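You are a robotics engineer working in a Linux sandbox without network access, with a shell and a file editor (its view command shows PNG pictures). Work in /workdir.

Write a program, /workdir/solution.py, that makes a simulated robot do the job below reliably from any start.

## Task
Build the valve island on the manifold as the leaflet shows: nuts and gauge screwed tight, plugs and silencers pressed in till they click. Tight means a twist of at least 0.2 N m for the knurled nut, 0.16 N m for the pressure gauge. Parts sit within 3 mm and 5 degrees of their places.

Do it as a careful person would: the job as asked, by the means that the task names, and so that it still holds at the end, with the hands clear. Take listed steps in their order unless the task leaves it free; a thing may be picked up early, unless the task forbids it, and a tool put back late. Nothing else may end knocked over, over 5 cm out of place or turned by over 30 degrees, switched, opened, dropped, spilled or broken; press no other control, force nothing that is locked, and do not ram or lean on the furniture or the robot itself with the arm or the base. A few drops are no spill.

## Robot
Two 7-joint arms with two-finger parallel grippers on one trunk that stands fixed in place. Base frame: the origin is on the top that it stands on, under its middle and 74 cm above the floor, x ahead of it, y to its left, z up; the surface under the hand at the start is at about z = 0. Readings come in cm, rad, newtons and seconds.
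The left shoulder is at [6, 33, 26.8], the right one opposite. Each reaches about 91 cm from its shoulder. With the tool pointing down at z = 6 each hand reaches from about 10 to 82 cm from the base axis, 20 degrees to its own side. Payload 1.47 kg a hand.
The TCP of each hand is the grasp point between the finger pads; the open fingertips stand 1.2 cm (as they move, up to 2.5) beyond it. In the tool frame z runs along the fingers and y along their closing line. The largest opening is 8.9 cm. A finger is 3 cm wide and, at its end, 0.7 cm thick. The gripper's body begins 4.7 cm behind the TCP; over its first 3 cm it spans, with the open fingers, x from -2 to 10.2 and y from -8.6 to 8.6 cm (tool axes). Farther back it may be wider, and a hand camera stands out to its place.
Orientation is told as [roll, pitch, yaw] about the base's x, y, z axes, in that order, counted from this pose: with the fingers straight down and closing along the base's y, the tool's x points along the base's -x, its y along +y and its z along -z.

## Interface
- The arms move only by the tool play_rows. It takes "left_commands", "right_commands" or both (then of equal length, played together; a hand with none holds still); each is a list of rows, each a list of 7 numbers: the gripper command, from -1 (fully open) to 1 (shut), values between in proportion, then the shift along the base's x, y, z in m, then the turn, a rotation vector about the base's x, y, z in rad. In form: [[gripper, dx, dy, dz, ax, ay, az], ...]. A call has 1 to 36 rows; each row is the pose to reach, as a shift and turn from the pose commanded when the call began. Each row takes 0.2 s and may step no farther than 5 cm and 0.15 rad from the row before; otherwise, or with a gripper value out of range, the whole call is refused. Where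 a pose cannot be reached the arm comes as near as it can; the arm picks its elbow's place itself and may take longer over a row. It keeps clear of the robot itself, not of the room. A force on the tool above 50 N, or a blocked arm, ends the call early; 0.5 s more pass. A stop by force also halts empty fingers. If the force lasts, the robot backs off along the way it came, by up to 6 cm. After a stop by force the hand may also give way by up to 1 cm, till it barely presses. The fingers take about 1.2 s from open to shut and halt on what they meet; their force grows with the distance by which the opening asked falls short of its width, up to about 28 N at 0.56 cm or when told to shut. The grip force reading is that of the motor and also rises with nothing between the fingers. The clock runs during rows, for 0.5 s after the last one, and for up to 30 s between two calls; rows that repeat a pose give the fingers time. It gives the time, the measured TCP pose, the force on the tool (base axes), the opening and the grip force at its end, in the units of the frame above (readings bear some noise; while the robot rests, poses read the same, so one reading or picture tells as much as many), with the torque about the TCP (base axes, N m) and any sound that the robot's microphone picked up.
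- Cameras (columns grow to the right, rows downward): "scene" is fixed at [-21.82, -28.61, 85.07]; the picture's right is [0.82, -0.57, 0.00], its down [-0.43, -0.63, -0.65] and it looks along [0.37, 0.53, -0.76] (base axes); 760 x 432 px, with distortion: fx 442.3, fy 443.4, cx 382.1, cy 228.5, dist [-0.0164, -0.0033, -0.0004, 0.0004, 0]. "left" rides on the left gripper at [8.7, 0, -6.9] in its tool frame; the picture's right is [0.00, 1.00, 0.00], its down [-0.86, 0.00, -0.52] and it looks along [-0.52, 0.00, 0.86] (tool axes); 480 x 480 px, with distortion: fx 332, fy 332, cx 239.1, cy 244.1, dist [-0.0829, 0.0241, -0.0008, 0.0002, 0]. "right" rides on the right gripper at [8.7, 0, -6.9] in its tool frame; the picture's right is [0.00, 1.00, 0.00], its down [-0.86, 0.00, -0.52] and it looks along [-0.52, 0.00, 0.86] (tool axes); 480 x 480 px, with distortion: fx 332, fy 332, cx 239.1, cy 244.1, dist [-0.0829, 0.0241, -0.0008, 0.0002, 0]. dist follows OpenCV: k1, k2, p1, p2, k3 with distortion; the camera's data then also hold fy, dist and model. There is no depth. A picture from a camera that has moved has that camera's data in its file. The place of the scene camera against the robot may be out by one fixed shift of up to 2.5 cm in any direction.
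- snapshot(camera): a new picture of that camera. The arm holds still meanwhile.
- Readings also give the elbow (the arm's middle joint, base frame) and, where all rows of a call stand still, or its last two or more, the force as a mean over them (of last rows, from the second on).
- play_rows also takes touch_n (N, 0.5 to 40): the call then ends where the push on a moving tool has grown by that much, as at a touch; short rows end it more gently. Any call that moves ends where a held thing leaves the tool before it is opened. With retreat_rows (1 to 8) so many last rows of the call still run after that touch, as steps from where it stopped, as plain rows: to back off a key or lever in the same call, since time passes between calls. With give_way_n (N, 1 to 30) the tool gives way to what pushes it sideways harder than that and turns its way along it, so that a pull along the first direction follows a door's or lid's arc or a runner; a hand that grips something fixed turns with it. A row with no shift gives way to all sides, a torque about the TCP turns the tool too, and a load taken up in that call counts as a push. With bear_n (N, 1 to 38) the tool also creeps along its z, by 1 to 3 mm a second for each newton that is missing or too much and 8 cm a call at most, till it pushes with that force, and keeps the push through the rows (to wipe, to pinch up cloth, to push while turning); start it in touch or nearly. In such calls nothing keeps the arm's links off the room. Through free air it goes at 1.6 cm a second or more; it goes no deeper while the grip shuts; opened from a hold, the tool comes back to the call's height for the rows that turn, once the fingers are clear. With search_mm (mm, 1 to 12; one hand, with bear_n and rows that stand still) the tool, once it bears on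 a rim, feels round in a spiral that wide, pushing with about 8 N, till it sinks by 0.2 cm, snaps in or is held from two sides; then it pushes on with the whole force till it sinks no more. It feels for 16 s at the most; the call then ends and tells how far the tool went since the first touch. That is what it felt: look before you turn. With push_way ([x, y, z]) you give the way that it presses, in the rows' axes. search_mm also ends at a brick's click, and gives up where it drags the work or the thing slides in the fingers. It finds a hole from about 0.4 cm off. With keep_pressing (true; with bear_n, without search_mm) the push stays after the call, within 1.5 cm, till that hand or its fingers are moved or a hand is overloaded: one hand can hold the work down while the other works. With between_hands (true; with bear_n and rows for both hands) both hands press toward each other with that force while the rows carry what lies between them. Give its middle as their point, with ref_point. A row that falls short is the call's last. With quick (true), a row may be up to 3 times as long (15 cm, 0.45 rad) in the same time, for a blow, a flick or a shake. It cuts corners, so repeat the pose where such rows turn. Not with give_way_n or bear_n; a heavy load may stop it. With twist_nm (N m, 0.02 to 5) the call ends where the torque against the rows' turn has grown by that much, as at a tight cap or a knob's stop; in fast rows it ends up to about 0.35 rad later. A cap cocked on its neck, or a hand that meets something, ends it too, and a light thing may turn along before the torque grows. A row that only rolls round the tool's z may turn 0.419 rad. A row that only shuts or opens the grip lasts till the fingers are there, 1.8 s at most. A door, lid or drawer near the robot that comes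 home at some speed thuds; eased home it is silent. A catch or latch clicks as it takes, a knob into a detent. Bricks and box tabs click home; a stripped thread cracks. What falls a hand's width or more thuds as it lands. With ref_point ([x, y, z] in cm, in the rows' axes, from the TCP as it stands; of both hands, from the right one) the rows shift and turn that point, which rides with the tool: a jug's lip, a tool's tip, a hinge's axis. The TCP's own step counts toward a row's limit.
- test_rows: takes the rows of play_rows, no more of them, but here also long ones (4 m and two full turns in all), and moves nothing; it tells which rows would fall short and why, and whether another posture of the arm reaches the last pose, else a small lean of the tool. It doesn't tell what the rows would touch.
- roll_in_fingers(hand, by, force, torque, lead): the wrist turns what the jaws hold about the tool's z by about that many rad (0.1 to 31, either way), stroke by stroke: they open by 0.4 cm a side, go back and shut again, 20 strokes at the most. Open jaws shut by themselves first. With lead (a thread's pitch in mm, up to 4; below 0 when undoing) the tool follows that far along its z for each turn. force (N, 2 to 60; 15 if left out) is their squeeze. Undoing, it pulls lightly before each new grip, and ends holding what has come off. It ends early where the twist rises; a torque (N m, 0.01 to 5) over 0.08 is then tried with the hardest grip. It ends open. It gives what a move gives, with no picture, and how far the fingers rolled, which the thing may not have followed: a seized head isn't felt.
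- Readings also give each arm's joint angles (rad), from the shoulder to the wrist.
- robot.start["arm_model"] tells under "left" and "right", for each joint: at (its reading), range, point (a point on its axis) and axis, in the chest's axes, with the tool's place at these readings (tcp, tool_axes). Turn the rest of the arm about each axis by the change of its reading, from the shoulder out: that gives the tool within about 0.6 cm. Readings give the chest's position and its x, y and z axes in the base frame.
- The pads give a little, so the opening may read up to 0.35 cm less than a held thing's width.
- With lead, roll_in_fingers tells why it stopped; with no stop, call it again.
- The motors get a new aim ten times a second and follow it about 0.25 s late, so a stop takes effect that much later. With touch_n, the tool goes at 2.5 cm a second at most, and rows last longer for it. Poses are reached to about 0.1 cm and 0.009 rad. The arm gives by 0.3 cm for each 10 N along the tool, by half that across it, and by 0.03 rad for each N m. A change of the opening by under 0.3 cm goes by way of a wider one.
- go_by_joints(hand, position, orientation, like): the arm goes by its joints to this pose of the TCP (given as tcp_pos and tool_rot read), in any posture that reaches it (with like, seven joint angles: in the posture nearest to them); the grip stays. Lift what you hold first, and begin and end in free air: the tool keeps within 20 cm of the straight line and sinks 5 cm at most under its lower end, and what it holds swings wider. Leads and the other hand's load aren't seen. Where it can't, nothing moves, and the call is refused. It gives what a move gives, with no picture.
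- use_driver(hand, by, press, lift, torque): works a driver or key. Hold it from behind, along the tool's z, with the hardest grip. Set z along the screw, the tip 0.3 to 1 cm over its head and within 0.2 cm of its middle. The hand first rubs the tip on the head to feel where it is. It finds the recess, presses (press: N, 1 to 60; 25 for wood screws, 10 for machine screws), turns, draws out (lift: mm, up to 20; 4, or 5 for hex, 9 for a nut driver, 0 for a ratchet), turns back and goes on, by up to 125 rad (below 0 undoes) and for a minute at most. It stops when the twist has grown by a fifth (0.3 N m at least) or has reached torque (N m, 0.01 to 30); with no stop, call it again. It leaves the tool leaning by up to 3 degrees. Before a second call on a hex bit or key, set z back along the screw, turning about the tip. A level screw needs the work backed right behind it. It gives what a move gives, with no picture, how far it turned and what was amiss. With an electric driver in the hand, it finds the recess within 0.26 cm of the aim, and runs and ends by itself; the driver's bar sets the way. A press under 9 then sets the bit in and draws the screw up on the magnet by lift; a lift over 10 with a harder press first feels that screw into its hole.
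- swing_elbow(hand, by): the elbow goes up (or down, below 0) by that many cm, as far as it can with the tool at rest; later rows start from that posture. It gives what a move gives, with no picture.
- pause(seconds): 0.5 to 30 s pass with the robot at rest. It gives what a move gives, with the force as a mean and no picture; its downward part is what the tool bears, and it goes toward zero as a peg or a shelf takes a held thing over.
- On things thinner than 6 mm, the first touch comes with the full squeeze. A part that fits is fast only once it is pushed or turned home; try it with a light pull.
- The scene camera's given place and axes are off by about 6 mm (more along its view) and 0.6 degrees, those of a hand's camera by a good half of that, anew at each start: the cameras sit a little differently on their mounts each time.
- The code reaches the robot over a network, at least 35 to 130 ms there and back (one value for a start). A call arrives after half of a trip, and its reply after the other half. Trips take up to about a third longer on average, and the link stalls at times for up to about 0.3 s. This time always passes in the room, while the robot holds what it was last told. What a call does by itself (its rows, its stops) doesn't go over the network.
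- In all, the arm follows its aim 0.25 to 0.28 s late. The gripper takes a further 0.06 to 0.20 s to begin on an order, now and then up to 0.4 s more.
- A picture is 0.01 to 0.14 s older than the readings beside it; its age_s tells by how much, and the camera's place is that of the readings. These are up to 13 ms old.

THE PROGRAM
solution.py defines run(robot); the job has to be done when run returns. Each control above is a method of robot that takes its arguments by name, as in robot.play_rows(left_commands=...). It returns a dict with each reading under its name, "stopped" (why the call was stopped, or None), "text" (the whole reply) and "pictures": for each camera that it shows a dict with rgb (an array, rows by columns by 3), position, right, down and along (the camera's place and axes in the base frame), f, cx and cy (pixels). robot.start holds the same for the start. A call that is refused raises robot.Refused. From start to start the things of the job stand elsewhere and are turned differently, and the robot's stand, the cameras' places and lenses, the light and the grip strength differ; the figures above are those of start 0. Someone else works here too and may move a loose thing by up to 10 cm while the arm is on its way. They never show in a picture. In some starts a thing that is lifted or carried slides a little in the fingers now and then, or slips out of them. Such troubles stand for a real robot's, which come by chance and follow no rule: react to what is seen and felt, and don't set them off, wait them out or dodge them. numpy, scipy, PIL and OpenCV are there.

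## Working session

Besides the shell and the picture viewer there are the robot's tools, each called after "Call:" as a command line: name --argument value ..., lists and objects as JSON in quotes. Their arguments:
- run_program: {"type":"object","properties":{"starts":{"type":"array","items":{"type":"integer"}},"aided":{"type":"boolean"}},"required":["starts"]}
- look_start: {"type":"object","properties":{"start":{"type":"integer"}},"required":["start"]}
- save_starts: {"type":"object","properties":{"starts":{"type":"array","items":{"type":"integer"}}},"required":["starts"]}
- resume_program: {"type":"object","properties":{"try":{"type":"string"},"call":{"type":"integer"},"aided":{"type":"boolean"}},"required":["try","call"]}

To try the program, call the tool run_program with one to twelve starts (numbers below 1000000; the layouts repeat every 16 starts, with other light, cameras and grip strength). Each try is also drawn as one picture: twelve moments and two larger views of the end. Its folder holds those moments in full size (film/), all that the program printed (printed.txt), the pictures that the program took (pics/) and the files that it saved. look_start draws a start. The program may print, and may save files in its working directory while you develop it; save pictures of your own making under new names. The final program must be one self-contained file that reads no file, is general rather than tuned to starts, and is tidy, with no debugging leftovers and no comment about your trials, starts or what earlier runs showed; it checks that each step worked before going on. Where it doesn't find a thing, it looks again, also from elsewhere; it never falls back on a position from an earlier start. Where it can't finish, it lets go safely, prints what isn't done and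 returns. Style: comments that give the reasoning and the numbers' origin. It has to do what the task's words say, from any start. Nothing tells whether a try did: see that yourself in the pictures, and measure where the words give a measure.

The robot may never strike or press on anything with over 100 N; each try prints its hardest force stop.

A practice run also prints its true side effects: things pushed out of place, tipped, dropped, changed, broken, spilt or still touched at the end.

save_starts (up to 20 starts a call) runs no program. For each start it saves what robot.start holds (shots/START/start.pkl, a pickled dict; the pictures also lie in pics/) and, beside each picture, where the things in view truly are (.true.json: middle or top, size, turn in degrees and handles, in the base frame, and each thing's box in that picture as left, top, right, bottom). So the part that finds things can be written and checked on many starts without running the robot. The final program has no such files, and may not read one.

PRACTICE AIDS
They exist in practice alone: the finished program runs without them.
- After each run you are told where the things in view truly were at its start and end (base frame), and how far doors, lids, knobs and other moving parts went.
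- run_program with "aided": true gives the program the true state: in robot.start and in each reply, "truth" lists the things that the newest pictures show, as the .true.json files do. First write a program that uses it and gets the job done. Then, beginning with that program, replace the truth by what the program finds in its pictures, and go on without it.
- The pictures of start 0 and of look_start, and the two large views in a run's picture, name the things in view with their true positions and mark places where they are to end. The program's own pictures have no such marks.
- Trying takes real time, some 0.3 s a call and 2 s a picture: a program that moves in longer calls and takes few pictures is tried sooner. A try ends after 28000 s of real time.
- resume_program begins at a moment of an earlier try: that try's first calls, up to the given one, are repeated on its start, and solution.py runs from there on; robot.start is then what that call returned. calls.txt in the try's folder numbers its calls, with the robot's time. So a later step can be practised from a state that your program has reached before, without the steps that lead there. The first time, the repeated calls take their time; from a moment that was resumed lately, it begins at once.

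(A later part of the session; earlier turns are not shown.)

```bash
cd /workdir/dev/src; cat 36_manifold* 38_edges* 39_match* 40_room*
```

```text
# --------------------------------------------------------------------------------------
# Finding the manifold, which also serves to calibrate the hand cameras
# --------------------------------------------------------------------------------------
PORT_POINTS = np.array([(x, y, MANIFOLD_TOP) for x, y in PORTS])
END_HOLES = np.array([(x, y, MANIFOLD_TOP) for x, y in SILENCER_HOLES + [GAUGE_HOLE]])


def dark_spots(picture):
    """Middles of the round, port-sized dark spots at the height of the manifold's top.

    Also gives a function that tells how much darker than its surroundings a point is.
    """
    above = picture.eye[2] - MANIFOLD_TOP
    step = above / 560  # somewhat finer than the picture's own pixels
    middle = picture.on_level(picture.centre, MANIFOLD_TOP)[:2]
    pixels, points = picture.level_view(middle - 0.8 * above, middle + 0.8 * above, MANIFOLD_TOP, step)
    grey = cv2.GaussianBlur(sample(picture.rgb, pixels).mean(2, dtype=np.float32), (0, 0), 1.2)
    disc = cv2.getStructuringElement(cv2.MORPH_ELLIPSE, (int(1.4 / step) | 1,) * 2)
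    darkness = 1 - grey / np.maximum(cv2.morphologyEx(grey, cv2.MORPH_CLOSE, disc), 10)
    darkest = cv2.dilate(darkness, disc)
    spots = ((darkness > 0.6 * darkest) & (darkest > 0.25)).astype(np.uint8)
    _, labels, stats, _ = cv2.connectedComponentsWithStats(spots)
    shown, found = picture.shows(pixels), []
    for label, (left, top, width, height, area) in enumerate(stats):
        if 0.15 < area * step ** 2 < 1.3:
            window = np.s_[max(top - 2, 0):top + height + 2, max(left - 2, 0):left + width + 2]
            inside = points[window][labels[window] == label].astype(float)
            narrow, wide = np.sqrt(np.linalg.eigvalsh(np.cov(inside[:, :2].T)))
            full = area * step ** 2 > 0.96 * 4 * math.pi * narrow * wide  # as full as an ellipse
            if wide < 1.15 * narrow + 0.003 * above / 10 and full and shown[window].all():
                found.append(inside.mean(0))
    darkness[~shown] = 0
    return (np.array(found).reshape(-1, 3),
            lambda at: sample(darkness, (at - points[0, 0])[:, 1::-1] / step))


def find_ports(picture):
    """The manifold's pose, those of its ports that the picture shows and their pixels; or None."""
    spots, darkness = dark_spots(picture)
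    tree, best = cKDTree(spots), (0, None)
    apart = np.linalg.norm(spots[:, None] - spots, axis=-1)
    for a, b in np.argwhere(np.abs(apart - (STATIONS[0] - STATIONS[1])) < 0.3):
        along = spots[a] - spots[b]
        for x, y in PORTS[:9]:  # if a is this port, b is the same one of the next station
            pose = flat(*spots[a, :2], 0, math.atan2(-along[0], along[1])) @ shift((-x, -y, 0))
            for limit in (0.55, 0.3):
                off, nearest = tree.query(apply(pose, PORT_POINTS))
                near = off < limit
                if near.sum() < 6:
                    break
                pose = flat_fit(PORT_POINTS[near], spots[nearest[near]])
            else:
                # Dowels and studs pass for ports, so the holes at the ends have to fix the pattern.
                ends = (darkness(apply(pose, END_HOLES)) > 0.15).sum()
                score = (darkness(apply(pose, PORT_POINTS)) > 0.15).sum() + 3 * ends
                if ends and score > best[0]:
                    best = (score, (pose, PORT_POINTS[near], picture.project(spots[nearest[near]])))
    return best[1] if best[0] >= 12 else None


def flat_fit(own, seen):
    """The upright pose that takes some points nearest to where they were seen."""
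    a, b = ((points - points.mean(0)) @ (1, 1j, 0) for points in (own, seen))
    spin = turn(Z, np.angle(np.vdot(a, b)))
    return shift(seen.mean(0) - apply(spin, own.mean(0))) @ spin


def calibrate(manifold, mounts, sightings):
    """Fits the manifold's pose and the cameras' mounts to (hand's name, picture, ports, pixels).

    The tool's readings are exact but the cameras sit some mm off, so pictures from differently
    turned hands only agree with the right mounts. Returns both, and the misfit in pixels.
    """
    def unpack(values):
        changes = values[3:].reshape(-1, 6)
        return (manifold @ flat(values[0], values[1], 0, values[2]),
                {name: mount @ shift(change[:3]) @ turn_by(change[3:] / 50)
                 for (name, mount), change in zip(mounts.items(), changes)})

    def misfit(values):
        pose, fitted = unpack(values)
        errors = [0.2 * values[3:]]  # a weak pull toward the mounts as given
        for name, picture, ports, pixels in sightings:
            picture.pose = picture.tool @ fitted[name]
            errors.append((picture.project(apply(pose, ports)) - pixels).ravel())
        return np.concatenate(errors)

    values = least_squares(misfit, np.zeros(3 + 6 * len(mounts)), loss="soft_l1", f_scale=0.3).x
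    return *unpack(values), 1.48 * np.median(np.abs(misfit(values)))


# --------------------------------------------------------------------------------------
# Fitting a shape's edges to pictures, which gives its pose to a fraction of a pixel
# --------------------------------------------------------------------------------------
ON_LEVEL = np.diag([1.0, 1.0, 0, 0, 0, 0.3])[[0, 1, 5]]  # what a thing at rest is free to do


def find_edges(picture, points, runs, reach):
    """Seeks the clearest edge within `reach` pixels across each point of a model's edge.

    Returns the directions searched, how far off the edges are, and how clear (0 to 1).
    """
    pixels = picture.project(points)
    along = unit(picture.project(points + 0.01 * runs) - pixels)
    across = along[:, ::-1] * (1, -1)
    steps = np.arange(-reach - 1.5, reach + 1.6, 0.5)
    line = pixels[:, None] + steps[:, None] * across[:, None]
    colours = sum(sample(picture.tones, line + side * along[:, None]) for side in (-1.2, 0, 1.2)) / 3
    slope = np.linalg.norm(colours[:, 4:] - colours[:, :-4], axis=-1)
    before, here, after, steps = slope[:, :-2], slope[:, 1:-1], slope[:, 2:], steps[3:-3]
    peaks = (here >= before) & (here > after)
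    merit = peaks * np.sqrt(here) * np.exp(-0.5 * (steps / reach) ** 2)
    best = np.arange(len(points)), merit.argmax(1)
    bend = np.maximum(2 * here[best] - before[best] - after[best], 1e-6)
    offsets = steps[best[1]] + 0.25 * np.clip((after[best] - before[best]) / bend, -1, 1)
    return across, offsets, peaks[best] * np.clip((here[best] - 0.04) / 0.16, 0, 1)


def fit_edges(shape, pose, pictures, freedom=ON_LEVEL, reaches=(4, 3, 2, 1.5, 1.5)):
    """Moves a pose till the shape's edges lie on the pictures' edges.

    Each row of `freedom` is a likely shift and turn (base axes, about the shape's middle).
    Returns the pose and the share of the edges that the pictures confirm.
    """
    total, support = np.zeros(len(freedom)), 0.0
    for reach in reaches:
        middle, rows = apply(pose, shape.middle), []
        for picture in pictures:
            points, runs, lengths = shape.edges(pose, picture)
            if len(points):
                across, offsets, clear = find_edges(picture, points, runs, reach)
                motions = freedom[:, None, :3] + np.cross(freedom[:, None, 3:], points - middle)
                flows = (picture.project(points + 0.01 * motions) - picture.project(points)) / 0.01
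                spans = np.linalg.norm(picture.project(points + lengths[:, None] * runs)
                                       - picture.project(points), axis=1)
                rows.append(((flows * across).sum(-1).T, offsets, clear, spans))
        if not rows:
            return pose, 0.0
        rates, offsets, clear, spans = (np.concatenate(column) for column in zip(*rows))
        step = np.zeros(len(freedom))
        for tolerance in reach * np.array([0.7, 0.45, 0.3, 0.3]):
            misfit = offsets - rates @ step
            # Errors are shared along an edge: 10 pixels of it count as one reading.
            weights = clear * spans / 10 / (1 + (misfit / tolerance) ** 2) ** 2 / 0.4 ** 2
            step = np.linalg.solve(rates.T @ (weights[:, None] * rates) + np.eye(len(freedom)),
                                   rates.T @ (weights * offsets) - total)
        total += step
        change = step @ freedom
        pose = shift(change[:3]) @ turn_about(middle, change[3:]) @ pose
        support = np.average(clear * (np.abs(offsets - rates @ step) < 0.9), weights=spans + 1e-9)
    return pose, support


# --------------------------------------------------------------------------------------
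# Recognising things by their colours
# --------------------------------------------------------------------------------------
class Evidence:
    """By how much each material explains each pixel better than what is expected there."""

    def __init__(self, picture, expected):
        self.picture = picture
        self.known = known = (expected != UNKNOWN) & (picture.clear > 0)
        present = np.take_along_axis(picture.costs, np.where(known, expected, 0)[..., None], 2)
        # No pixel counts for more than 4 either way: glare and shade spoil some of them.
        present = np.minimum(present, picture.costs.min(-1, keepdims=True) + 4)
        self.gains = np.maximum(present - picture.costs, -4) * known[..., None]

    def cut_out(self, point, radius, scale):
        """The gains round a point, scaled; and the pixel at that cut-out's corner."""
        half = math.ceil(radius * self.picture.scale_at(point) * scale)
        corner = self.picture.project(point) - half / scale
        size = round((2 * half + 1) / scale)
        left, top = np.clip(np.round(corner + 0.5 - 0.5 / scale), -size, 480).astype(int)
        window = np.zeros((size, size, len(MATERIALS)), np.float32)
        inside = self.gains[max(top, 0):max(top + size, 0), max(left, 0):max(left + size, 0)]
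        window[max(-top, 0):, max(-left, 0):][:inside.shape[0], :inside.shape[1]] = inside
        layers = [cv2.resize(window[..., i:i + 4], (2 * half + 1,) * 2, interpolation=cv2.INTER_AREA)
                  for i in range(0, len(MATERIALS), 4)]
        return np.dstack(layers), corner

    def score(self, shape, pose):
        """What a shape at a pose gains in all (times cm2) and per pixel, and the share in view."""
        picture = self.picture
        canvas = np.zeros_like(picture.clear)
        shape.paint(canvas, pose, picture, 1 + np.arange(len(shape.prisms)))
        rows, columns = np.nonzero((canvas > 0) & self.known)
        prisms = canvas[rows, columns] - 1
        gains = self.gains[rows, columns, shape.materials[prisms]]
        density = picture.scale_at(apply(pose, shape.middle))
        # Small marks tell one end from the other, so they count more once they show sharply.
        marks = (gains - self.gains[rows, columns, shape.materials[0]]) @ shape.marks[prisms]
        whole = cv2.contourArea(cv2.convexHull(picture.project(apply(pose, shape.corners)).astype(np.float32)))
        return ((gains.sum() + np.clip(density / 4 - 1, 0, 3) * marks) / density ** 2,
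                gains.sum() / max(len(rows), 1), min(len(rows) / max(0.85 * whole, 1), 1.0))

    def match(self, shape, poses, pixel, reach):
        """Slides each of some poses on its level, within `reach` cm of where it shows at a pixel.

        Returns (score, pose) for the best place of each.
        """
        picture = self.picture
        middles = apply(poses, shape.middle)
        aims = np.array([picture.on_level(pixel, height) for height in middles[:, 2]])
        poses, density = shift(aims - middles) @ poses, picture.scale_at(aims[0])
        scale = min(1.0, 16 / (shape.radius * density))  # 32 pixels across tell enough
        gains, corner = self.cut_out(aims[0], 1.5 * shape.radius + reach, scale)
        size, steps = len(gains), math.ceil(reach * density * scale)
        slides = np.mgrid[-steps:steps + 1, -steps:steps + 1].reshape(2, -1).T
        jumps = (slides @ (size, 1)) * len(MATERIALS)
        found = []
        for pose, aim in zip(poses, aims):
            canvas = np.full((size - 2 * steps,) * 2, UNKNOWN, np.uint8)
            shape.paint(canvas, pose, picture, shape.materials, corner + steps / scale, scale)
            rows, columns = np.nonzero(canvas != UNKNOWN)
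            index = ((rows + steps) * size + columns + steps) * len(MATERIALS) + canvas[rows, columns]
            scores = gains.ravel()[jumps[:, None] + index].sum(1)
            there = picture.on_level(pixel + slides[scores.argmax(), ::-1] / scale, aim[2])
            found.append((scores.max() / (scale * density) ** 2, shift(there - aim) @ pose))
        return found

    def guesses(self, pixel, levels, kinds):
        """Rough (score, kind, pose) of the parts that may show round a pixel, the best first."""
        there = self.picture.on_level(pixel, levels[0] + 1.5)
        density, found = self.picture.scale_at(there), []
        for kind in kinds:
            # Skip a kind whose own colours could not make a good match, or the best, here.
            shape = kind.shape
            scale = min(1.0, 8 / (shape.radius * density))
            gains = np.maximum(self.cut_out(there, 1.3 * shape.radius, scale)[0], 0) / (scale * density) ** 2
            bound = min(gains[..., shape.materials].max(-1).sum(),
                        np.minimum(gains.sum((0, 1)), 4 * shape.areas).sum())
            if bound < max([0.6 * shape.radius ** 2] + [0.7 * guess[0] for guess in found]):
                continue
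            for level, poses in itertools.product(levels, kind.guesses):
                matches = self.match(shape, shift((0, 0, level)) @ poses, pixel, 0.5 * shape.radius + 0.3)
                scores = np.array([score for score, _ in matches])
                peaks = np.flatnonzero((scores >= np.roll(scores, 1)) & (scores >= np.roll(scores, -1)))
                # Parts are mostly upright, so those guesses go to the front.
                favour = 1.25 if poses is kind.guesses[0] else 1.0
                found += [(favour * scores[i], kind, matches[i][1])
                          for i in peaks[np.argsort(-scores[peaks])[:3]]]
        return sorted(found, key=lambda guess: -guess[0])

    def judge(self, kind, pose):
        """Fits a guess to the edges. Returns its merit, and the part if it is good enough."""
        picture, shape = self.picture, kind.shape
        middle = apply(pose, shape.middle)
        density = picture.scale_at(middle)
        if shape.radius > 3:  # the ends of a long part are too far off for the edges to catch
            poses = np.array([turn_about(middle, yaw * Z) @ pose for yaw in (-0.1, -0.05, 0, 0.05, 0.1)])
            pose = max(self.match(shape, poses, picture.project(middle), 0.6), key=lambda m: m[0])[1]
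        reach = max(2.0, 0.3 * density)
        pose, support = fit_edges(shape, pose, [picture], reaches=(reach, 0.7 * reach, 2, 1.5, 1.5))
        total, mean, share = self.score(shape, pose)
        # Being upright settles the near ties of coarse pictures.
        merit = total + 2 * shape.edges(pose, picture)[2].sum() * (support - 0.22)
        merit *= 1 + 1.5 * (tilt_of(pose) < 0.01) / density
        log('      guess', kind.name, log_pose(pose), 'total', total, 'mean', mean, 'share', share, 'sup', support, 'merit', merit) if _VERBOSE else None  #DBG
        if share < 0.5 or support < 0.38 or mean * support < 0.6 * kind.contrast:
            return merit, None
        part = Part(kind, pose, density * share ** 3 * min(support / 0.6, 1) ** 2)
        part.quality = (mean, share, support)  #DBG
        return merit, part

    def identify(self, pixel, levels, kinds=KINDS, expected=None):
        """The part that best explains what shows round a pixel, lying on one of these levels."""
        guesses = self.guesses(pixel, levels, kinds)
        tries = [(kind, pose) for score, kind, pose in guesses[:10] if score > 0.6 * guesses[0][0]]
        if expected is not None:
            tries.append((expected.kind, expected.pose))
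        return max([(0.0, None)] + [self.judge(*guess) for guess in tries], key=lambda found: found[0])[1]

    def surprises(self, pixel_size):
        """Pixels at the middles of the patches that the room does not explain, largest first."""
        odd = (self.gains[..., MATERIAL["metal"]:].max(-1) > 2.5).astype(np.uint8)
        disc = cv2.getStructuringElement(cv2.MORPH_ELLIPSE, (max(3, int(0.6 / pixel_size) | 1),) * 2)
        _, _, stats, middles = cv2.connectedComponentsWithStats(cv2.morphologyEx(odd, cv2.MORPH_OPEN, disc))
        areas = stats[1:, cv2.CC_STAT_AREA] * pixel_size ** 2
        return [middles[1 + i] for i in np.argsort(-areas) if areas[i] > 1.1]


def find_fixture(shape, yaws, evidences):
    """The pose of a large thing on the table that the pictures together support best."""
    def total(pose):
        return sum(evidence.score(shape, pose)[0] for evidence in evidences)

    candidates = []
    for evidence in evidences:
        likeness = cv2.blur(evidence.gains[..., shape.materials[-1]], (61, 61))
        pixel = np.array(np.unravel_index(likeness.argmax(), likeness.shape)[::-1], float)
        if likeness.max() > 0.5:
            for reach in (0.7 * shape.radius, 0.2 * shape.radius):
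                pose = max(evidence.match(shape, turn(Z, yaws), pixel, reach), key=lambda m: m[0])[1]
                pixel = evidence.picture.project(apply(pose, shape.middle))
            candidates.append(pose)
    if not candidates:
        return None
    pose = max(candidates, key=total)
    best = total(pose)
    for step in (4, 2, 1, 1):  # the perspective shifts with the place, so climb in all pictures
        for change in itertools.chain(*[np.vstack([np.eye(3), -np.eye(3)]) * step] * 3):
            trial = pose @ flat(change[0], change[1], 0, change[2] / shape.radius)
            if total(trial) > best:
                pose, best = trial, total(trial)
    pictures = [evidence.picture for evidence in evidences]
    pose, support = fit_edges(shape, pose, pictures, reaches=(8, 5, 3, 2, 2))
    log('   fixture support', support, 'total', total(pose) / len(evidences), [np.array(e.score(shape, pose)[1:]) for e in evidences])  #DBG
    return pose if support > 0.2 else None


# --------------------------------------------------------------------------------------
# What is known of the room
# --------------------------------------------------------------------------------------
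MAP_LOW, MAP_HIGH = np.array([-8, -110]), np.array([110, 110])  # the map has cells of 1 cm
SHARP = 10.0  # pixels to the cm that tell a part's ends apart and place it well enough to grasp


class Room:
    """The table, the fixed things on it and the parts, as the pictures have shown them."""

    def __init__(self, right_limit):
        self.bare = np.zeros(MAP_HIGH - MAP_LOW, bool)  # cells seen to be table
        self.low, self.high = np.array([0.0, -40.0]), np.array([62.0, 40.0])  # round the arms' feet
        self.right_limit = right_limit
        self.manifold = self.plate = self.leaflet = None
        self.parts = []

    def on_table(self, points, margin=0.0):
        return ((points[..., :2] > self.low + margin) & (points[..., :2] < self.high - margin)).all(-1)

    def map_table(self, picture):
        """Widens the known table by what a picture shows of it."""
        pixels, _ = picture.level_view(MAP_LOW, MAP_HIGH, 0, 1)
        like = (np.abs(picture.colours) < (0.5, 0.06, 0.035)).all(-1).astype(np.uint8)
        cells = (sample(like, np.round(pixels)) > 0) & picture.shows(pixels)
        self.bare |= ndimage.binary_opening(cells, np.ones((5, 5)))
        # The floor has the table's colour, so take the edge that several lines across agree on.
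        for axis, lines in enumerate((self.bare.T, self.bare)):
            lines = lines[lines.sum(1) > 15]
            if len(lines):
                first, last = lines.argmax(1), lines.shape[1] - 1 - lines[:, ::-1].argmax(1)
                self.low[axis] = min(self.low[axis], MAP_LOW[axis] + np.percentile(first, 35))
                self.high[axis] = max(self.high[axis], MAP_LOW[axis] + np.percentile(last, 65))

    def solids(self, without=()):
        """What the arms have to keep clear of. Walls may stand at the far and the right edge."""
        solids = FIXED_BODY + [
            Solid.between((-99, -200, -9), (200, 200, 0), 0.12),
            Solid.between((self.high[0], -200, 0), (200, 200, 200), 1.0),
            Solid.between((-99, -200, 0), (200, min(self.right_limit, self.low[1]), 200), 0.0)]
        if self.leaflet is None:  # the tallest thing, 26 cm, may still be anywhere
            return solids + [Solid.between((20, -200, 0), (200, 200, 28), 0.0),
                             Solid.between((-99, -200, 0), (20, 200, 12), 0.0)]
        solids += [Solid.between((0, -21.3, 0), (8, 21.3, 30.2), 0.7, self.leaflet @ CARD),
                   Solid.between((8, -21.3, 0), (19.3, 21.3, 14), 0.7, self.leaflet),
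                   Solid.between((0, -21.3, 0), (19.3, 21.3, 0.2), 0.7, self.leaflet)]
        if self.plate is not None:  # pins stand 0.6 cm out of it
            solids.append(Solid.between((-9.5, -10.5, 0), (9.5, 10.5, PLATE_TOP + 0.55), 0.12, self.plate))
        if self.manifold is not None:
            solids += [Solid.between((-5.2, -18, 0), (5.2, 17.6, MANIFOLD_TOP), 0.12, self.manifold),
                       Solid.between((-1.9, -20.4, 0), (1.9, 20, 1.1), 0.15, self.manifold)]
            solids += [Solid.between((STUD_X - 0.4, y - 0.4, 0), (STUD_X + 0.4, y + 0.4, STUD_TOP), 0.15,
                                     self.manifold, cylinder=True) for y in STATIONS]
        return solids + [part.solid() for part in self.parts if part not in without]

    def expected(self, picture, parts=(), hidden=()):
        """The material that each pixel should show with these parts; unknown on hidden fixtures."""
        canvas = np.where(self.on_table(picture.ground(), 1.5), MATERIAL["table"], UNKNOWN)
        canvas = canvas.astype(np.uint8).repeat(4, 0).repeat(4, 1)
        for shape, pose in ((LEAFLET_SHAPE, self.leaflet), (PLATE_SHAPE, self.plate),
                            (MANIFOLD_SHAPE, self.manifold)):
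            if pose is not None:
                values = [UNKNOWN] * len(shape.prisms) if shape in hidden else shape.materials
                shape.paint(canvas, pose, picture, values)
        for part in parts:  # with a rim of 3 pixels for its blur and the error of its pose
            cover = np.zeros_like(canvas)
            part.kind.shape.paint(cover, part.pose, picture, [1] * len(part.kind.shape.prisms))
            canvas[cv2.dilate(cover, np.ones((7, 7))) > 0] = UNKNOWN
        return canvas

    def evidence(self, picture, without=()):
        """Evidence for parts other than the known ones, or for those left out."""
        parts = [part for part in self.parts if part not in without]
        return Evidence(picture, self.expected(picture, parts, (LEAFLET_SHAPE, MANIFOLD_SHAPE)))

    def levels(self, picture, pixel):
        """The heights on which something that shows at a pixel may lie."""
        if self.plate is None:
            return [0.0]
        inside = -np.max(np.abs(apply(inverse(self.plate), picture.on_level(pixel, 3.0))[:2]) - (9.5, 10.5))
        return [PLATE_TOP] * bool(inside > -1.5) + [0.0] * bool(inside < 2.0)

    def fits_in(self, part, without=None):
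        """Whether a part would lie clear of the fixed things and the other parts."""
        inner = part.middle + 0.6 * (apply(part.pose, part.kind.shape.corners) - part.middle)
        inner[:, 2] = part.middle[2]
        return all((solid.distance(inner) + solid.gap).min() > 0 for solid in self.solids([without])
                   if solid.half[2] < 50)

    def observe(self, picture, afresh=()):
        """Brings the loose parts up to date with a picture: any of them may have been moved."""
        for part in [part for part in self.parts if not part.fitted]:
            pixel, density = picture.project(part.middle), picture.scale_at(part.middle)
            if np.abs(pixel - picture.centre).max() > 240:
                continue
            evidence = self.evidence(picture, [part])
            _, mean, share = evidence.score(part.kind.shape, part.pose)
            doubtful = (share > 0.6 and mean < part.kind.contrast
                        and fit_edges(part.kind.shape, part.pose, [picture])[1] < 0.45)
            if share > 0.6 and (part in afresh or doubtful or density * share ** 3 > 1.3 * part.sharpness):
                found = evidence.identify(pixel, self.levels(picture, pixel), expected=part)
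                if found is not None and found.kind is part.kind and self.fits_in(found, part):
                    elsewhere = np.linalg.norm(found.middle - part.middle) > 0.4
                    if elsewhere or doubtful or found.sharpness > min(part.sharpness, SHARP):
                        part.pose, part.sharpness = found.pose, found.sharpness
                        part.quality = found.quality  #DBG
                elif doubtful or found is not None and found.sharpness > part.sharpness:
                    log('   gone', part.kind.name, part.middle, mean, share, found and found.kind.name)  #DBG
                    self.parts.remove(part)

        tried, evidence = [], self.evidence(picture)
        size = 1 / picture.scale_at(picture.on_level(picture.centre, 2.0))
        while len(tried) < 30:
            pixel = next((pixel for pixel in evidence.surprises(size)
                          if all(np.linalg.norm(pixel - other) * size > 1.0 for other in tried)), None)
            if pixel is None:
                break
            tried.append(pixel)
            found = evidence.identify(pixel, self.levels(picture, pixel))
            if found is not None and self.fits_in(found):
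                log('   new', found.kind.name, found.middle, log_pose(found.pose)[-22:], np.array(found.quality), found.sharpness)  #DBG
                self.parts.append(found)
                evidence = self.evidence(picture)
```

```bash
cd /workdir/dev/src; cat 50_motion* 60_survey*
```

```text
# --------------------------------------------------------------------------------------
# Moving
# --------------------------------------------------------------------------------------
TRAVEL_GAP = 0.8  # kept on top of each solid's own gap where the arm goes fast
CAMERA_DOWN = 0.54  # the tool's pitch at which its camera looks straight down


def effort(change):
    """Rough cost of a change of the joint angles, in rad of the large joints."""
    return np.linalg.norm(change * (1, 1, 1, 1, 0.6, 0.6, 0.4), axis=-1)


class Hand:
    """One arm with its gripper and camera."""

    def __init__(self, cell, name):
        self.cell, self.name = cell, name
        start = cell.robot.start
        self.arm = Kinematics(start, name)
        self.aim = self.pose  # the pose last commanded, which rows count from
        self.asked = self.opening  # the opening last commanded
        self.held = self.faces = None  # the part in the fingers, and the faces that they hold
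        self.hold = np.eye(4)  # that part's pose in the tool's frame
        self.mount = inverse(self.pose) @ camera_pose(start["pictures"][name])
        self.table_colour = None
        self.parked = False
        self.shunned = []  # joint angles that the arm failed to get to

    def reading(self, key):
        return self.cell.reply[f"{self.name}_{key}"]

    @property
    def pose(self):
        return tool_pose(self.reading("tcp_pos"), *self.reading("tool_rot"))

    @property
    def joints(self):
        return np.array(self.reading("joint angles"))

    @property
    def opening(self):
        return float(np.clip(self.reading("opening"), 0, FULL_OPENING))

    @property
    def force(self):
        return np.array(self.cell.reply.get(f"{self.name}_mean force", self.reading("ft_force")))

    @property
    def other(self):
        return next(hand for hand in self.cell.hands if hand is not self)

    def balls(self, loaded=True):
        """Balls that fill the gripper and what it holds, in the tool's frame."""
        balls = hand_balls(round(self.opening, 1))
        if self.held is None or not loaded:
            return balls
        return np.vstack([balls, moved_balls(self.hold, self.held.kind.balls)])

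    def surroundings(self, without=(), other_joints=None):
        """Everything that this arm has to keep clear of."""
        joints = self.other.joints if other_joints is None else other_joints
        return self.cell.room.solids(without) + self.other.arm.solids(joints)

    # ---- rows ----

    def play(self, steps, **options):
        """Plays (opening, pose) steps as rows. Returns why the call stopped early, or None."""
        rows = []
        for opening, pose in steps:
            by, spin = difference(pose, self.aim)
            rows.append([float(v) for v in (1 - 2 * opening / FULL_OPENING, *by / 100, *spin)])
        begin, self.parked = self.aim, False
        reply = self.cell.take(self.cell.robot.play_rows(**{f"{self.name}_commands": rows}, **options))
        stopped = reply["stopped"]
        row = re.search(r"row (\d+)", stopped or "")
        self.rows_done = min(int(row.group(1)), len(steps)) if row else len(steps)
        self.asked, end = steps[self.rows_done - 1]
        if stopped and "on the row's line" in stopped:
            way = unit(end[:3, 3] - begin[:3, 3])
            self.aim = moved(end, way * (way @ (self.pose[:3, 3] - end[:3, 3])))
        elif stopped or "out of reach" in reply["text"]:
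            self.aim, stopped = self.pose, stopped or "out of reach"
        else:
            self.aim = end
        log_reply(self, 'rows%d %s' % (len(rows), options or ''))  #DBG
        return stopped

    def line(self, *goals, step=2.5, rest=0, **options):
        """Goes straight to each pose, by `step` cm a row at the most, then rests for some rows."""
        poses = []
        for begin, goal in zip((self.aim, *goals), goals):
            by, spin = difference(goal, begin)
            count = max(1, math.ceil(np.linalg.norm(by) / step), math.ceil(np.linalg.norm(spin) / 0.13))
            poses += [moved(begin, by * part, spin * part) for part in np.arange(1, count + 1) / count]
        steps = [(self.asked, pose) for pose in poses + poses[-1:] * rest]
        for first in range(0, len(steps), 36):
            stopped = self.play(steps[first:first + 36], **options)
            if stopped:
                return stopped
        return None

    def nudge(self, by, **options):
        return self.line(moved(self.aim, by), **options)

    def grip(self, opening):
        """Opens or shuts the fingers. A row that does nothing else lasts till they are there."""
        if abs(opening - self.asked) > 0.05:
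            self.play([(opening, self.aim)] * 2)

    def settle(self, goal):
        """Takes up the 0.1 to 0.2 cm by which the joints stick short of a pose in free air.

        They move in steps of about 0.06 cm at the tool, so less than that is left alone.
        """
        for _ in range(3):
            by, spin = difference(goal, self.pose)
            if np.linalg.norm(by[:2]) < 0.06 and np.linalg.norm(spin) < 0.006:
                break
            self.line(moved(self.aim, 0.75 * by, 0.75 * spin), rest=1)

    # ---- travel by the joints ----

    def slack(self, joints, solids, balls):
        """Least clearance of the links and of these balls on the tool, for sets of joint angles."""
        centres = apply(self.arm.forward(joints), balls[:, :3])
        return np.minimum(self.arm.clearance(joints, solids), clearance(centres, balls[:, 3], solids))

    def leg_is_clear(self, begin, end, solids):
        """Whether the joints can go evenly from one set of angles to another."""
        # 60 cm is about the longest lever: no point moves more than 1.2 cm between samples.
        count = math.ceil(np.abs(end - begin) @ (60, 60, 40, 45, 30, 30, 10) / 1.2 / 1.5) + 2
        slack = self.slack(np.linspace(begin, end, count), solids, self.balls())
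        # An end that lies in a tight place may be left or reached, but not by a tighter one.
        ramp = 0.05 * np.arange(count)
        need = np.minimum(np.minimum(slack[0] + ramp, slack[-1] + ramp[::-1]) - 0.15, TRAVEL_GAP)
        return bool((slack >= need).all())

    @staticmethod
    def tucked(base_angle, roll=0.0, shoulder=-0.62, third=0.0):
        """Joint angles with the arm drawn in and the hand pointing down from about 41 cm."""
        elbow = 1.5 - 0.92 * shoulder
        return np.array([base_angle - third, shoulder, third, elbow, 0, math.pi - shoulder - elbow, roll])

    def route(self, goal, solids):
        """The quickest clear way to the goal: straight, or by way of higher or drawn-in postures.

        Legs are only checked once they lie on the quickest way that is left.
        """
        begin = self.joints
        ends, vias = np.array([begin, goal]), []
        for joints in ends:
            raised = shift([(0, 0, 5), (0, 0, 11), (0, 0, 22)]) @ self.arm.forward(joints)
            found, valid = self.arm.solve(raised, seed=joints)
            vias += list(found[valid])
        bearings = ends[:, 0] + 0.7 * ends[:, 2]
        for part, shoulder, third in itertools.product((0, 0.5, 1), (-0.62, -0.1), (0, 0.6, -0.6)):
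            weights = (1 - part, part)
            vias.append(self.tucked(bearings @ weights, ends[:, 6] @ weights, shoulder, third))
        vias = np.array(vias + [self.tucked(0.0)])
        inside = ((vias > self.arm.limits[:, 0]) & (vias < self.arm.limits[:, 1])).all(1)
        nodes = np.vstack([ends, vias[inside & (self.slack(vias, solids, self.balls()) > TRAVEL_GAP)]])
        costs, clear = 0.7 + effort(nodes[:, None] - nodes), set()
        for _ in range(200):
            before = csgraph.dijkstra(costs, indices=1, return_predecessors=True)[1]
            if before[0] < 0:
                break
            path = [0]
            while path[-1] != 1:
                path.append(before[path[-1]])
            for a, b in zip(path, path[1:]):
                if (a, b) not in clear and not self.leg_is_clear(nodes[a], nodes[b], solids):
                    costs[a, b] = costs[b, a] = np.inf
                    break
                clear.add((a, b))
            else:
                return nodes[path]
        return None

    def travel(self, goal):
        """Goes through free air to these joint angles."""
        path = self.route(goal, self.surroundings())
        self.shunned.append(goal)
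        if path is None:
            raise Trouble(f"the {self.name} arm finds no clear way")
        self.parked = False
        for begin, end in zip(path, path[1:]):
            for joints in self.pieces(begin, end):
                self.go(joints)
        self.shunned.pop()

    def reluctance(self, joints):
        """Extra cost for joint angles near those that the arm has failed to get to."""
        return sum(5.0 * (effort(joints - failed) < 0.25) for failed in self.shunned)

    def pieces(self, begin, end):
        """Cuts a leg till each piece is one that go_by_joints takes as it is.

        It would seek another way for a tool that strays 20 cm from the line or sinks by 5 cm.
        """
        way = self.arm.forward(np.linspace(begin, end, 9))[:, :3, 3]
        stray = np.linalg.norm(way - np.linspace(way[0], way[-1], 9), axis=1).max()
        if stray < 14 and way[:, 2].min() > min(way[0, 2], way[-1, 2]) - 3:
            return [end]
        middle = (begin + end) / 2
        return self.pieces(begin, middle) + self.pieces(middle, end)

    def go(self, joints):
        pose = self.arm.forward(joints)[0]
        angles = Rotation.from_matrix((pose @ FINGERS_DOWN)[:3, :3]).as_euler("xyz")
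        try:
            reply = self.cell.take(self.cell.robot.go_by_joints(
                hand=self.name, position=pose[:3, 3].tolist(), orientation=angles.tolist(),
                like=joints.tolist()))
        except self.cell.robot.Refused as refusal:
            raise Trouble(f"the {self.name} arm was refused its way: {refusal}") from None
        self.aim = self.pose if reply["stopped"] else pose
        log_reply(self, 'go dq %.2f' % np.abs(self.joints - joints).max())  #DBG
        if reply["stopped"]:
            raise Trouble(f"the {self.name} arm stopped on its way: {reply['stopped']}")
        if np.abs(self.joints - joints).max() > 0.8:
            raise Trouble(f"the {self.name} arm took another posture than the one asked")

    def parking_place(self):
        """Joint angles out of the other arm's way: drawn in and as far outward as there is room."""
        places = np.array([self.tucked(angle) for angle in (-1.1, -0.8, -0.4, 0.0)])
        room = self.slack(places, self.cell.room.solids(), hand_balls(FULL_OPENING))
        return places[np.argmax(room > TRAVEL_GAP) if (room > TRAVEL_GAP).any() else -1]

    def park(self):
        if not self.parked:
            self.travel(self.parking_place())
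            self.parked = True

    def reach_any(self, goals, costs):
        """Travels to the cheapest of some poses that it can get to, and tells which that is."""
        solids, options = self.surroundings(), []
        for rank, posture in enumerate(POSTURES):
            joints, valid = self.arm.solve(goals, posture)
            index = np.flatnonzero(valid)
            if len(index):
                slack = self.slack(joints[index], solids, self.balls())
                total = (costs[index] + 0.5 * min(rank, 2) + effort(joints[index] - self.joints)
                         + self.reluctance(joints[index]))
                options += [(cost + 0.3 * (AMPLE - room), i, joints[i])
                            for cost, room, i in zip(total, slack, index) if room > TRAVEL_GAP]
        for _, i, joints in sorted(options, key=lambda option: option[0])[:6]:
            if self.route(joints, solids) is not None:
                self.travel(joints)
                return i
        raise Trouble(f"the {self.name} arm can't get there")

    # ---- the camera ----

    def view(self, point, distance, leans=(0, 0.25, -0.25, 0.5, -0.5), unlike=(), why=""):
        """Pictures a point from some distance, with the camera as upright as there is room for.

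        It turns the camera away from how it was turned for the pictures in `unlike`.
        """
        self.other.park()
        goals, costs = [], []
        for lean, yaw in itertools.product(leans, np.arange(16) * math.pi / 8):
            tool = tool_pose((0, 0, 0), pitch=CAMERA_DOWN + lean, yaw=yaw)
            goals.append(moved(tool, point - apply(tool @ self.mount, (0, 0, distance))))
            alike = max([0] + [tool[:3, 1] @ picture.tool[:3, 1] for picture in unlike])
            costs.append(5 * abs(lean - leans[0]) + 5 * alike)
        # The mast and the arms' columns should not stand in the line of sight.
        eyes = (np.array(goals) @ self.mount)[:, None, :3, 3]
        sight = point + np.linspace(5 / distance, 1, 15)[:, None] * (eyes - point)
        hidden = AMPLE - clearance(sight, np.zeros(15), FIXED_BODY + COLUMNS)
        self.reach_any(np.array(goals), costs + 1.5 * hidden)
        return self.look(why)

    def look(self, why=""):
        """A picture from where the hand is, with the robot masked and the colours balanced."""
        reply = self.cell.robot.snapshot(camera=self.name)
        picture = Picture(reply["pictures"][self.name], self.pose, self.mount)
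        log_picture(self.cell, self.name, reply, why, picture)  #DBG
        self.hide_robot(picture)
        self.balance(picture)
        return picture

    def balance(self, picture):
        room = self.cell.room
        self.table_colour = picture.balance(room.expected(picture, room.parts), self.table_colour)

    def hide_robot(self, picture):
        picture.hide(np.vstack([MAST_BALLS, FOOT_BALLS]))
        for hand in self.cell.hands:
            arm, balls = hand.arm, hand.balls(loaded=False)
            links = np.column_stack([arm.centres(hand.joints[None])[0], arm.ball[:, 3] + 0.3])
            picture.hide(links[arm.ball_link < (6 if hand is self else 9)])
            picture.hide(moved_balls(hand.pose, balls) + (0, 0, 0, 0.08))


# --------------------------------------------------------------------------------------
# Looking round
# --------------------------------------------------------------------------------------
# From 52 cm a camera takes in 70 cm of the table, so these points (for the left hand; mirrored
# for the right one) cover all that the arms reach, most of it twice.
LOOKOUTS = np.array([(38, 22, 0), (34, 58, 0), (20, 8, 0)], float)
OVERVIEW_HEIGHT = 52.0


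class Cell:
    """The robot with its two hands, and the room round it."""

    def __init__(self, robot):
        self.robot, self.reply = robot, robot.start
        self.hands = self.left, self.right = Hand(self, "left"), Hand(self, "right")
        # A wall may stand close on the right: count on no more room there than the arm takes
        # now, or takes when it is drawn in (13.5 cm from its foot).
        arm = self.right.arm
        taken = (arm.centres(self.right.joints[None])[0, :, 1] - arm.ball[:, 3]).min()
        self.room = Room(min(taken, arm.foot[1] - 13.5))
        self.sweeps = 0

    def take(self, reply):
        self.reply = reply
        return reply

    def sweep(self):
        """Pictures the whole table, each time from other places. Yields (hand, picture)."""
        stray = np.array([math.sin(2.4 * self.sweeps), math.sin(1.7 * self.sweeps), 0]) * 11
        self.sweeps += 1
        for hand in sorted(self.hands, key=lambda hand: (hand.parked, hand.arm.side)):
            for lookout in LOOKOUTS * (1, hand.arm.side, 1):
                try:
                    picture = hand.view(lookout + stray, OVERVIEW_HEIGHT, why="over")
                except Trouble:
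                    log('no view', traceback.format_exc()[-150:])  #DBG
                    continue
                self.room.map_table(picture)
                yield hand, picture

    def survey(self):
        """Finds the table, the fixed things and the parts, and calibrates the cameras."""
        room = self.room
        for hand in self.hands:
            if hand.pose[2, 3] < 34:  # up over whatever may stand about
                hand.nudge((0, 0, 35 - hand.pose[2, 3]), touch_n=8)
        for hand in sorted(self.hands, key=lambda hand: -hand.pose[1, 3] * hand.arm.side):
            hand.park()

        views, sightings = [], []
        for _ in range(3):
            for hand, picture in self.sweep():
                views.append((hand, picture))
                sightings += self.sighting(hand, picture)
            if sightings:
                self.calibrate(sightings, views)
                self.find_fixtures(views)
            if all(pose is not None for pose in (room.manifold, room.plate, room.leaflet)):
                break
        if room.manifold is None or room.leaflet is None:
            raise Trouble("the manifold or the leaflet is not to be seen")

        for hand in sorted(self.hands, key=lambda hand: hand.parked):
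            good = []
            for attempt in range(7):
                point = apply(room.manifold, (0, 3 * (-1) ** attempt, MANIFOLD_TOP))
                picture = hand.view(point, 27 + 2 * attempt, unlike=good, why="cal")
                views.append((hand, picture))
                for sighting in self.sighting(hand, picture):
                    if agree(sighting[0], room.manifold):
                        sightings.append(sighting)
                        good.append(picture)
                if len(good) == 3:
                    break
        if self.calibrate(sightings, views) > 0.4:
            raise Trouble("the pictures of the manifold do not agree")
        self.find_fixtures(views)
        for hand, picture in views:
            hand.balance(picture)
            room.observe(picture)

    @staticmethod
    def sighting(hand, picture):
        found = find_ports(picture)
        log('   ports', None if found is None else (len(found[1]), log_pose(found[0])))  #DBG
        return [] if found is None else [(found[0], (hand.name, picture, *found[1:]))]

    def calibrate(self, sightings, views):
        """Settles the manifold's pose and the cameras' mounts on the sightings that agree."""
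        groups = [[other for other in sightings if agree(pose, other[0])] for pose, _ in sightings]
        group = max(groups, key=lambda group: sum(len(ports) for _, (_, _, ports, _) in group))
        self.room.manifold, mounts, misfit = calibrate(
            group[-1][0], {hand.name: hand.mount for hand in self.hands}, [seen for _, seen in group])
        for hand in self.hands:
            hand.mount = mounts[hand.name]
        for hand, picture in views:
            picture.pose = picture.tool @ hand.mount
        log('calibrated', len(group), 'of', len(sightings), log_pose(self.room.manifold), 'misfit', misfit, [h.mount[:3, 3] for h in self.hands])  #DBG
        return misfit

    def find_fixtures(self, views):
        room, pictures = self.room, [picture for _, picture in views]
        # The leaflet faces the robot to be read; the plate is the same either way round.
        for name, shape, yaws in (("leaflet", LEAFLET_SHAPE, np.arange(-0.8, 0.81, 0.1)),
                                  ("plate", PLATE_SHAPE, np.arange(0, math.pi, 0.13))):
            pose = getattr(room, name)
            if pose is None:
                pose = find_fixture(shape, yaws, [room.evidence(picture) for picture in pictures])
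            else:
                pose = fit_edges(shape, pose, pictures)[0]
            setattr(room, name, pose)
            log(name, None if pose is None else log_pose(pose))  #DBG


def agree(pose, other):
    """Whether two poses are as near as cameras that sit up to 1 cm off would see one thing."""
    by, spin = difference(pose, other)
    return np.linalg.norm(by) < 2.0 and np.linalg.norm(spin) < 0.06
```

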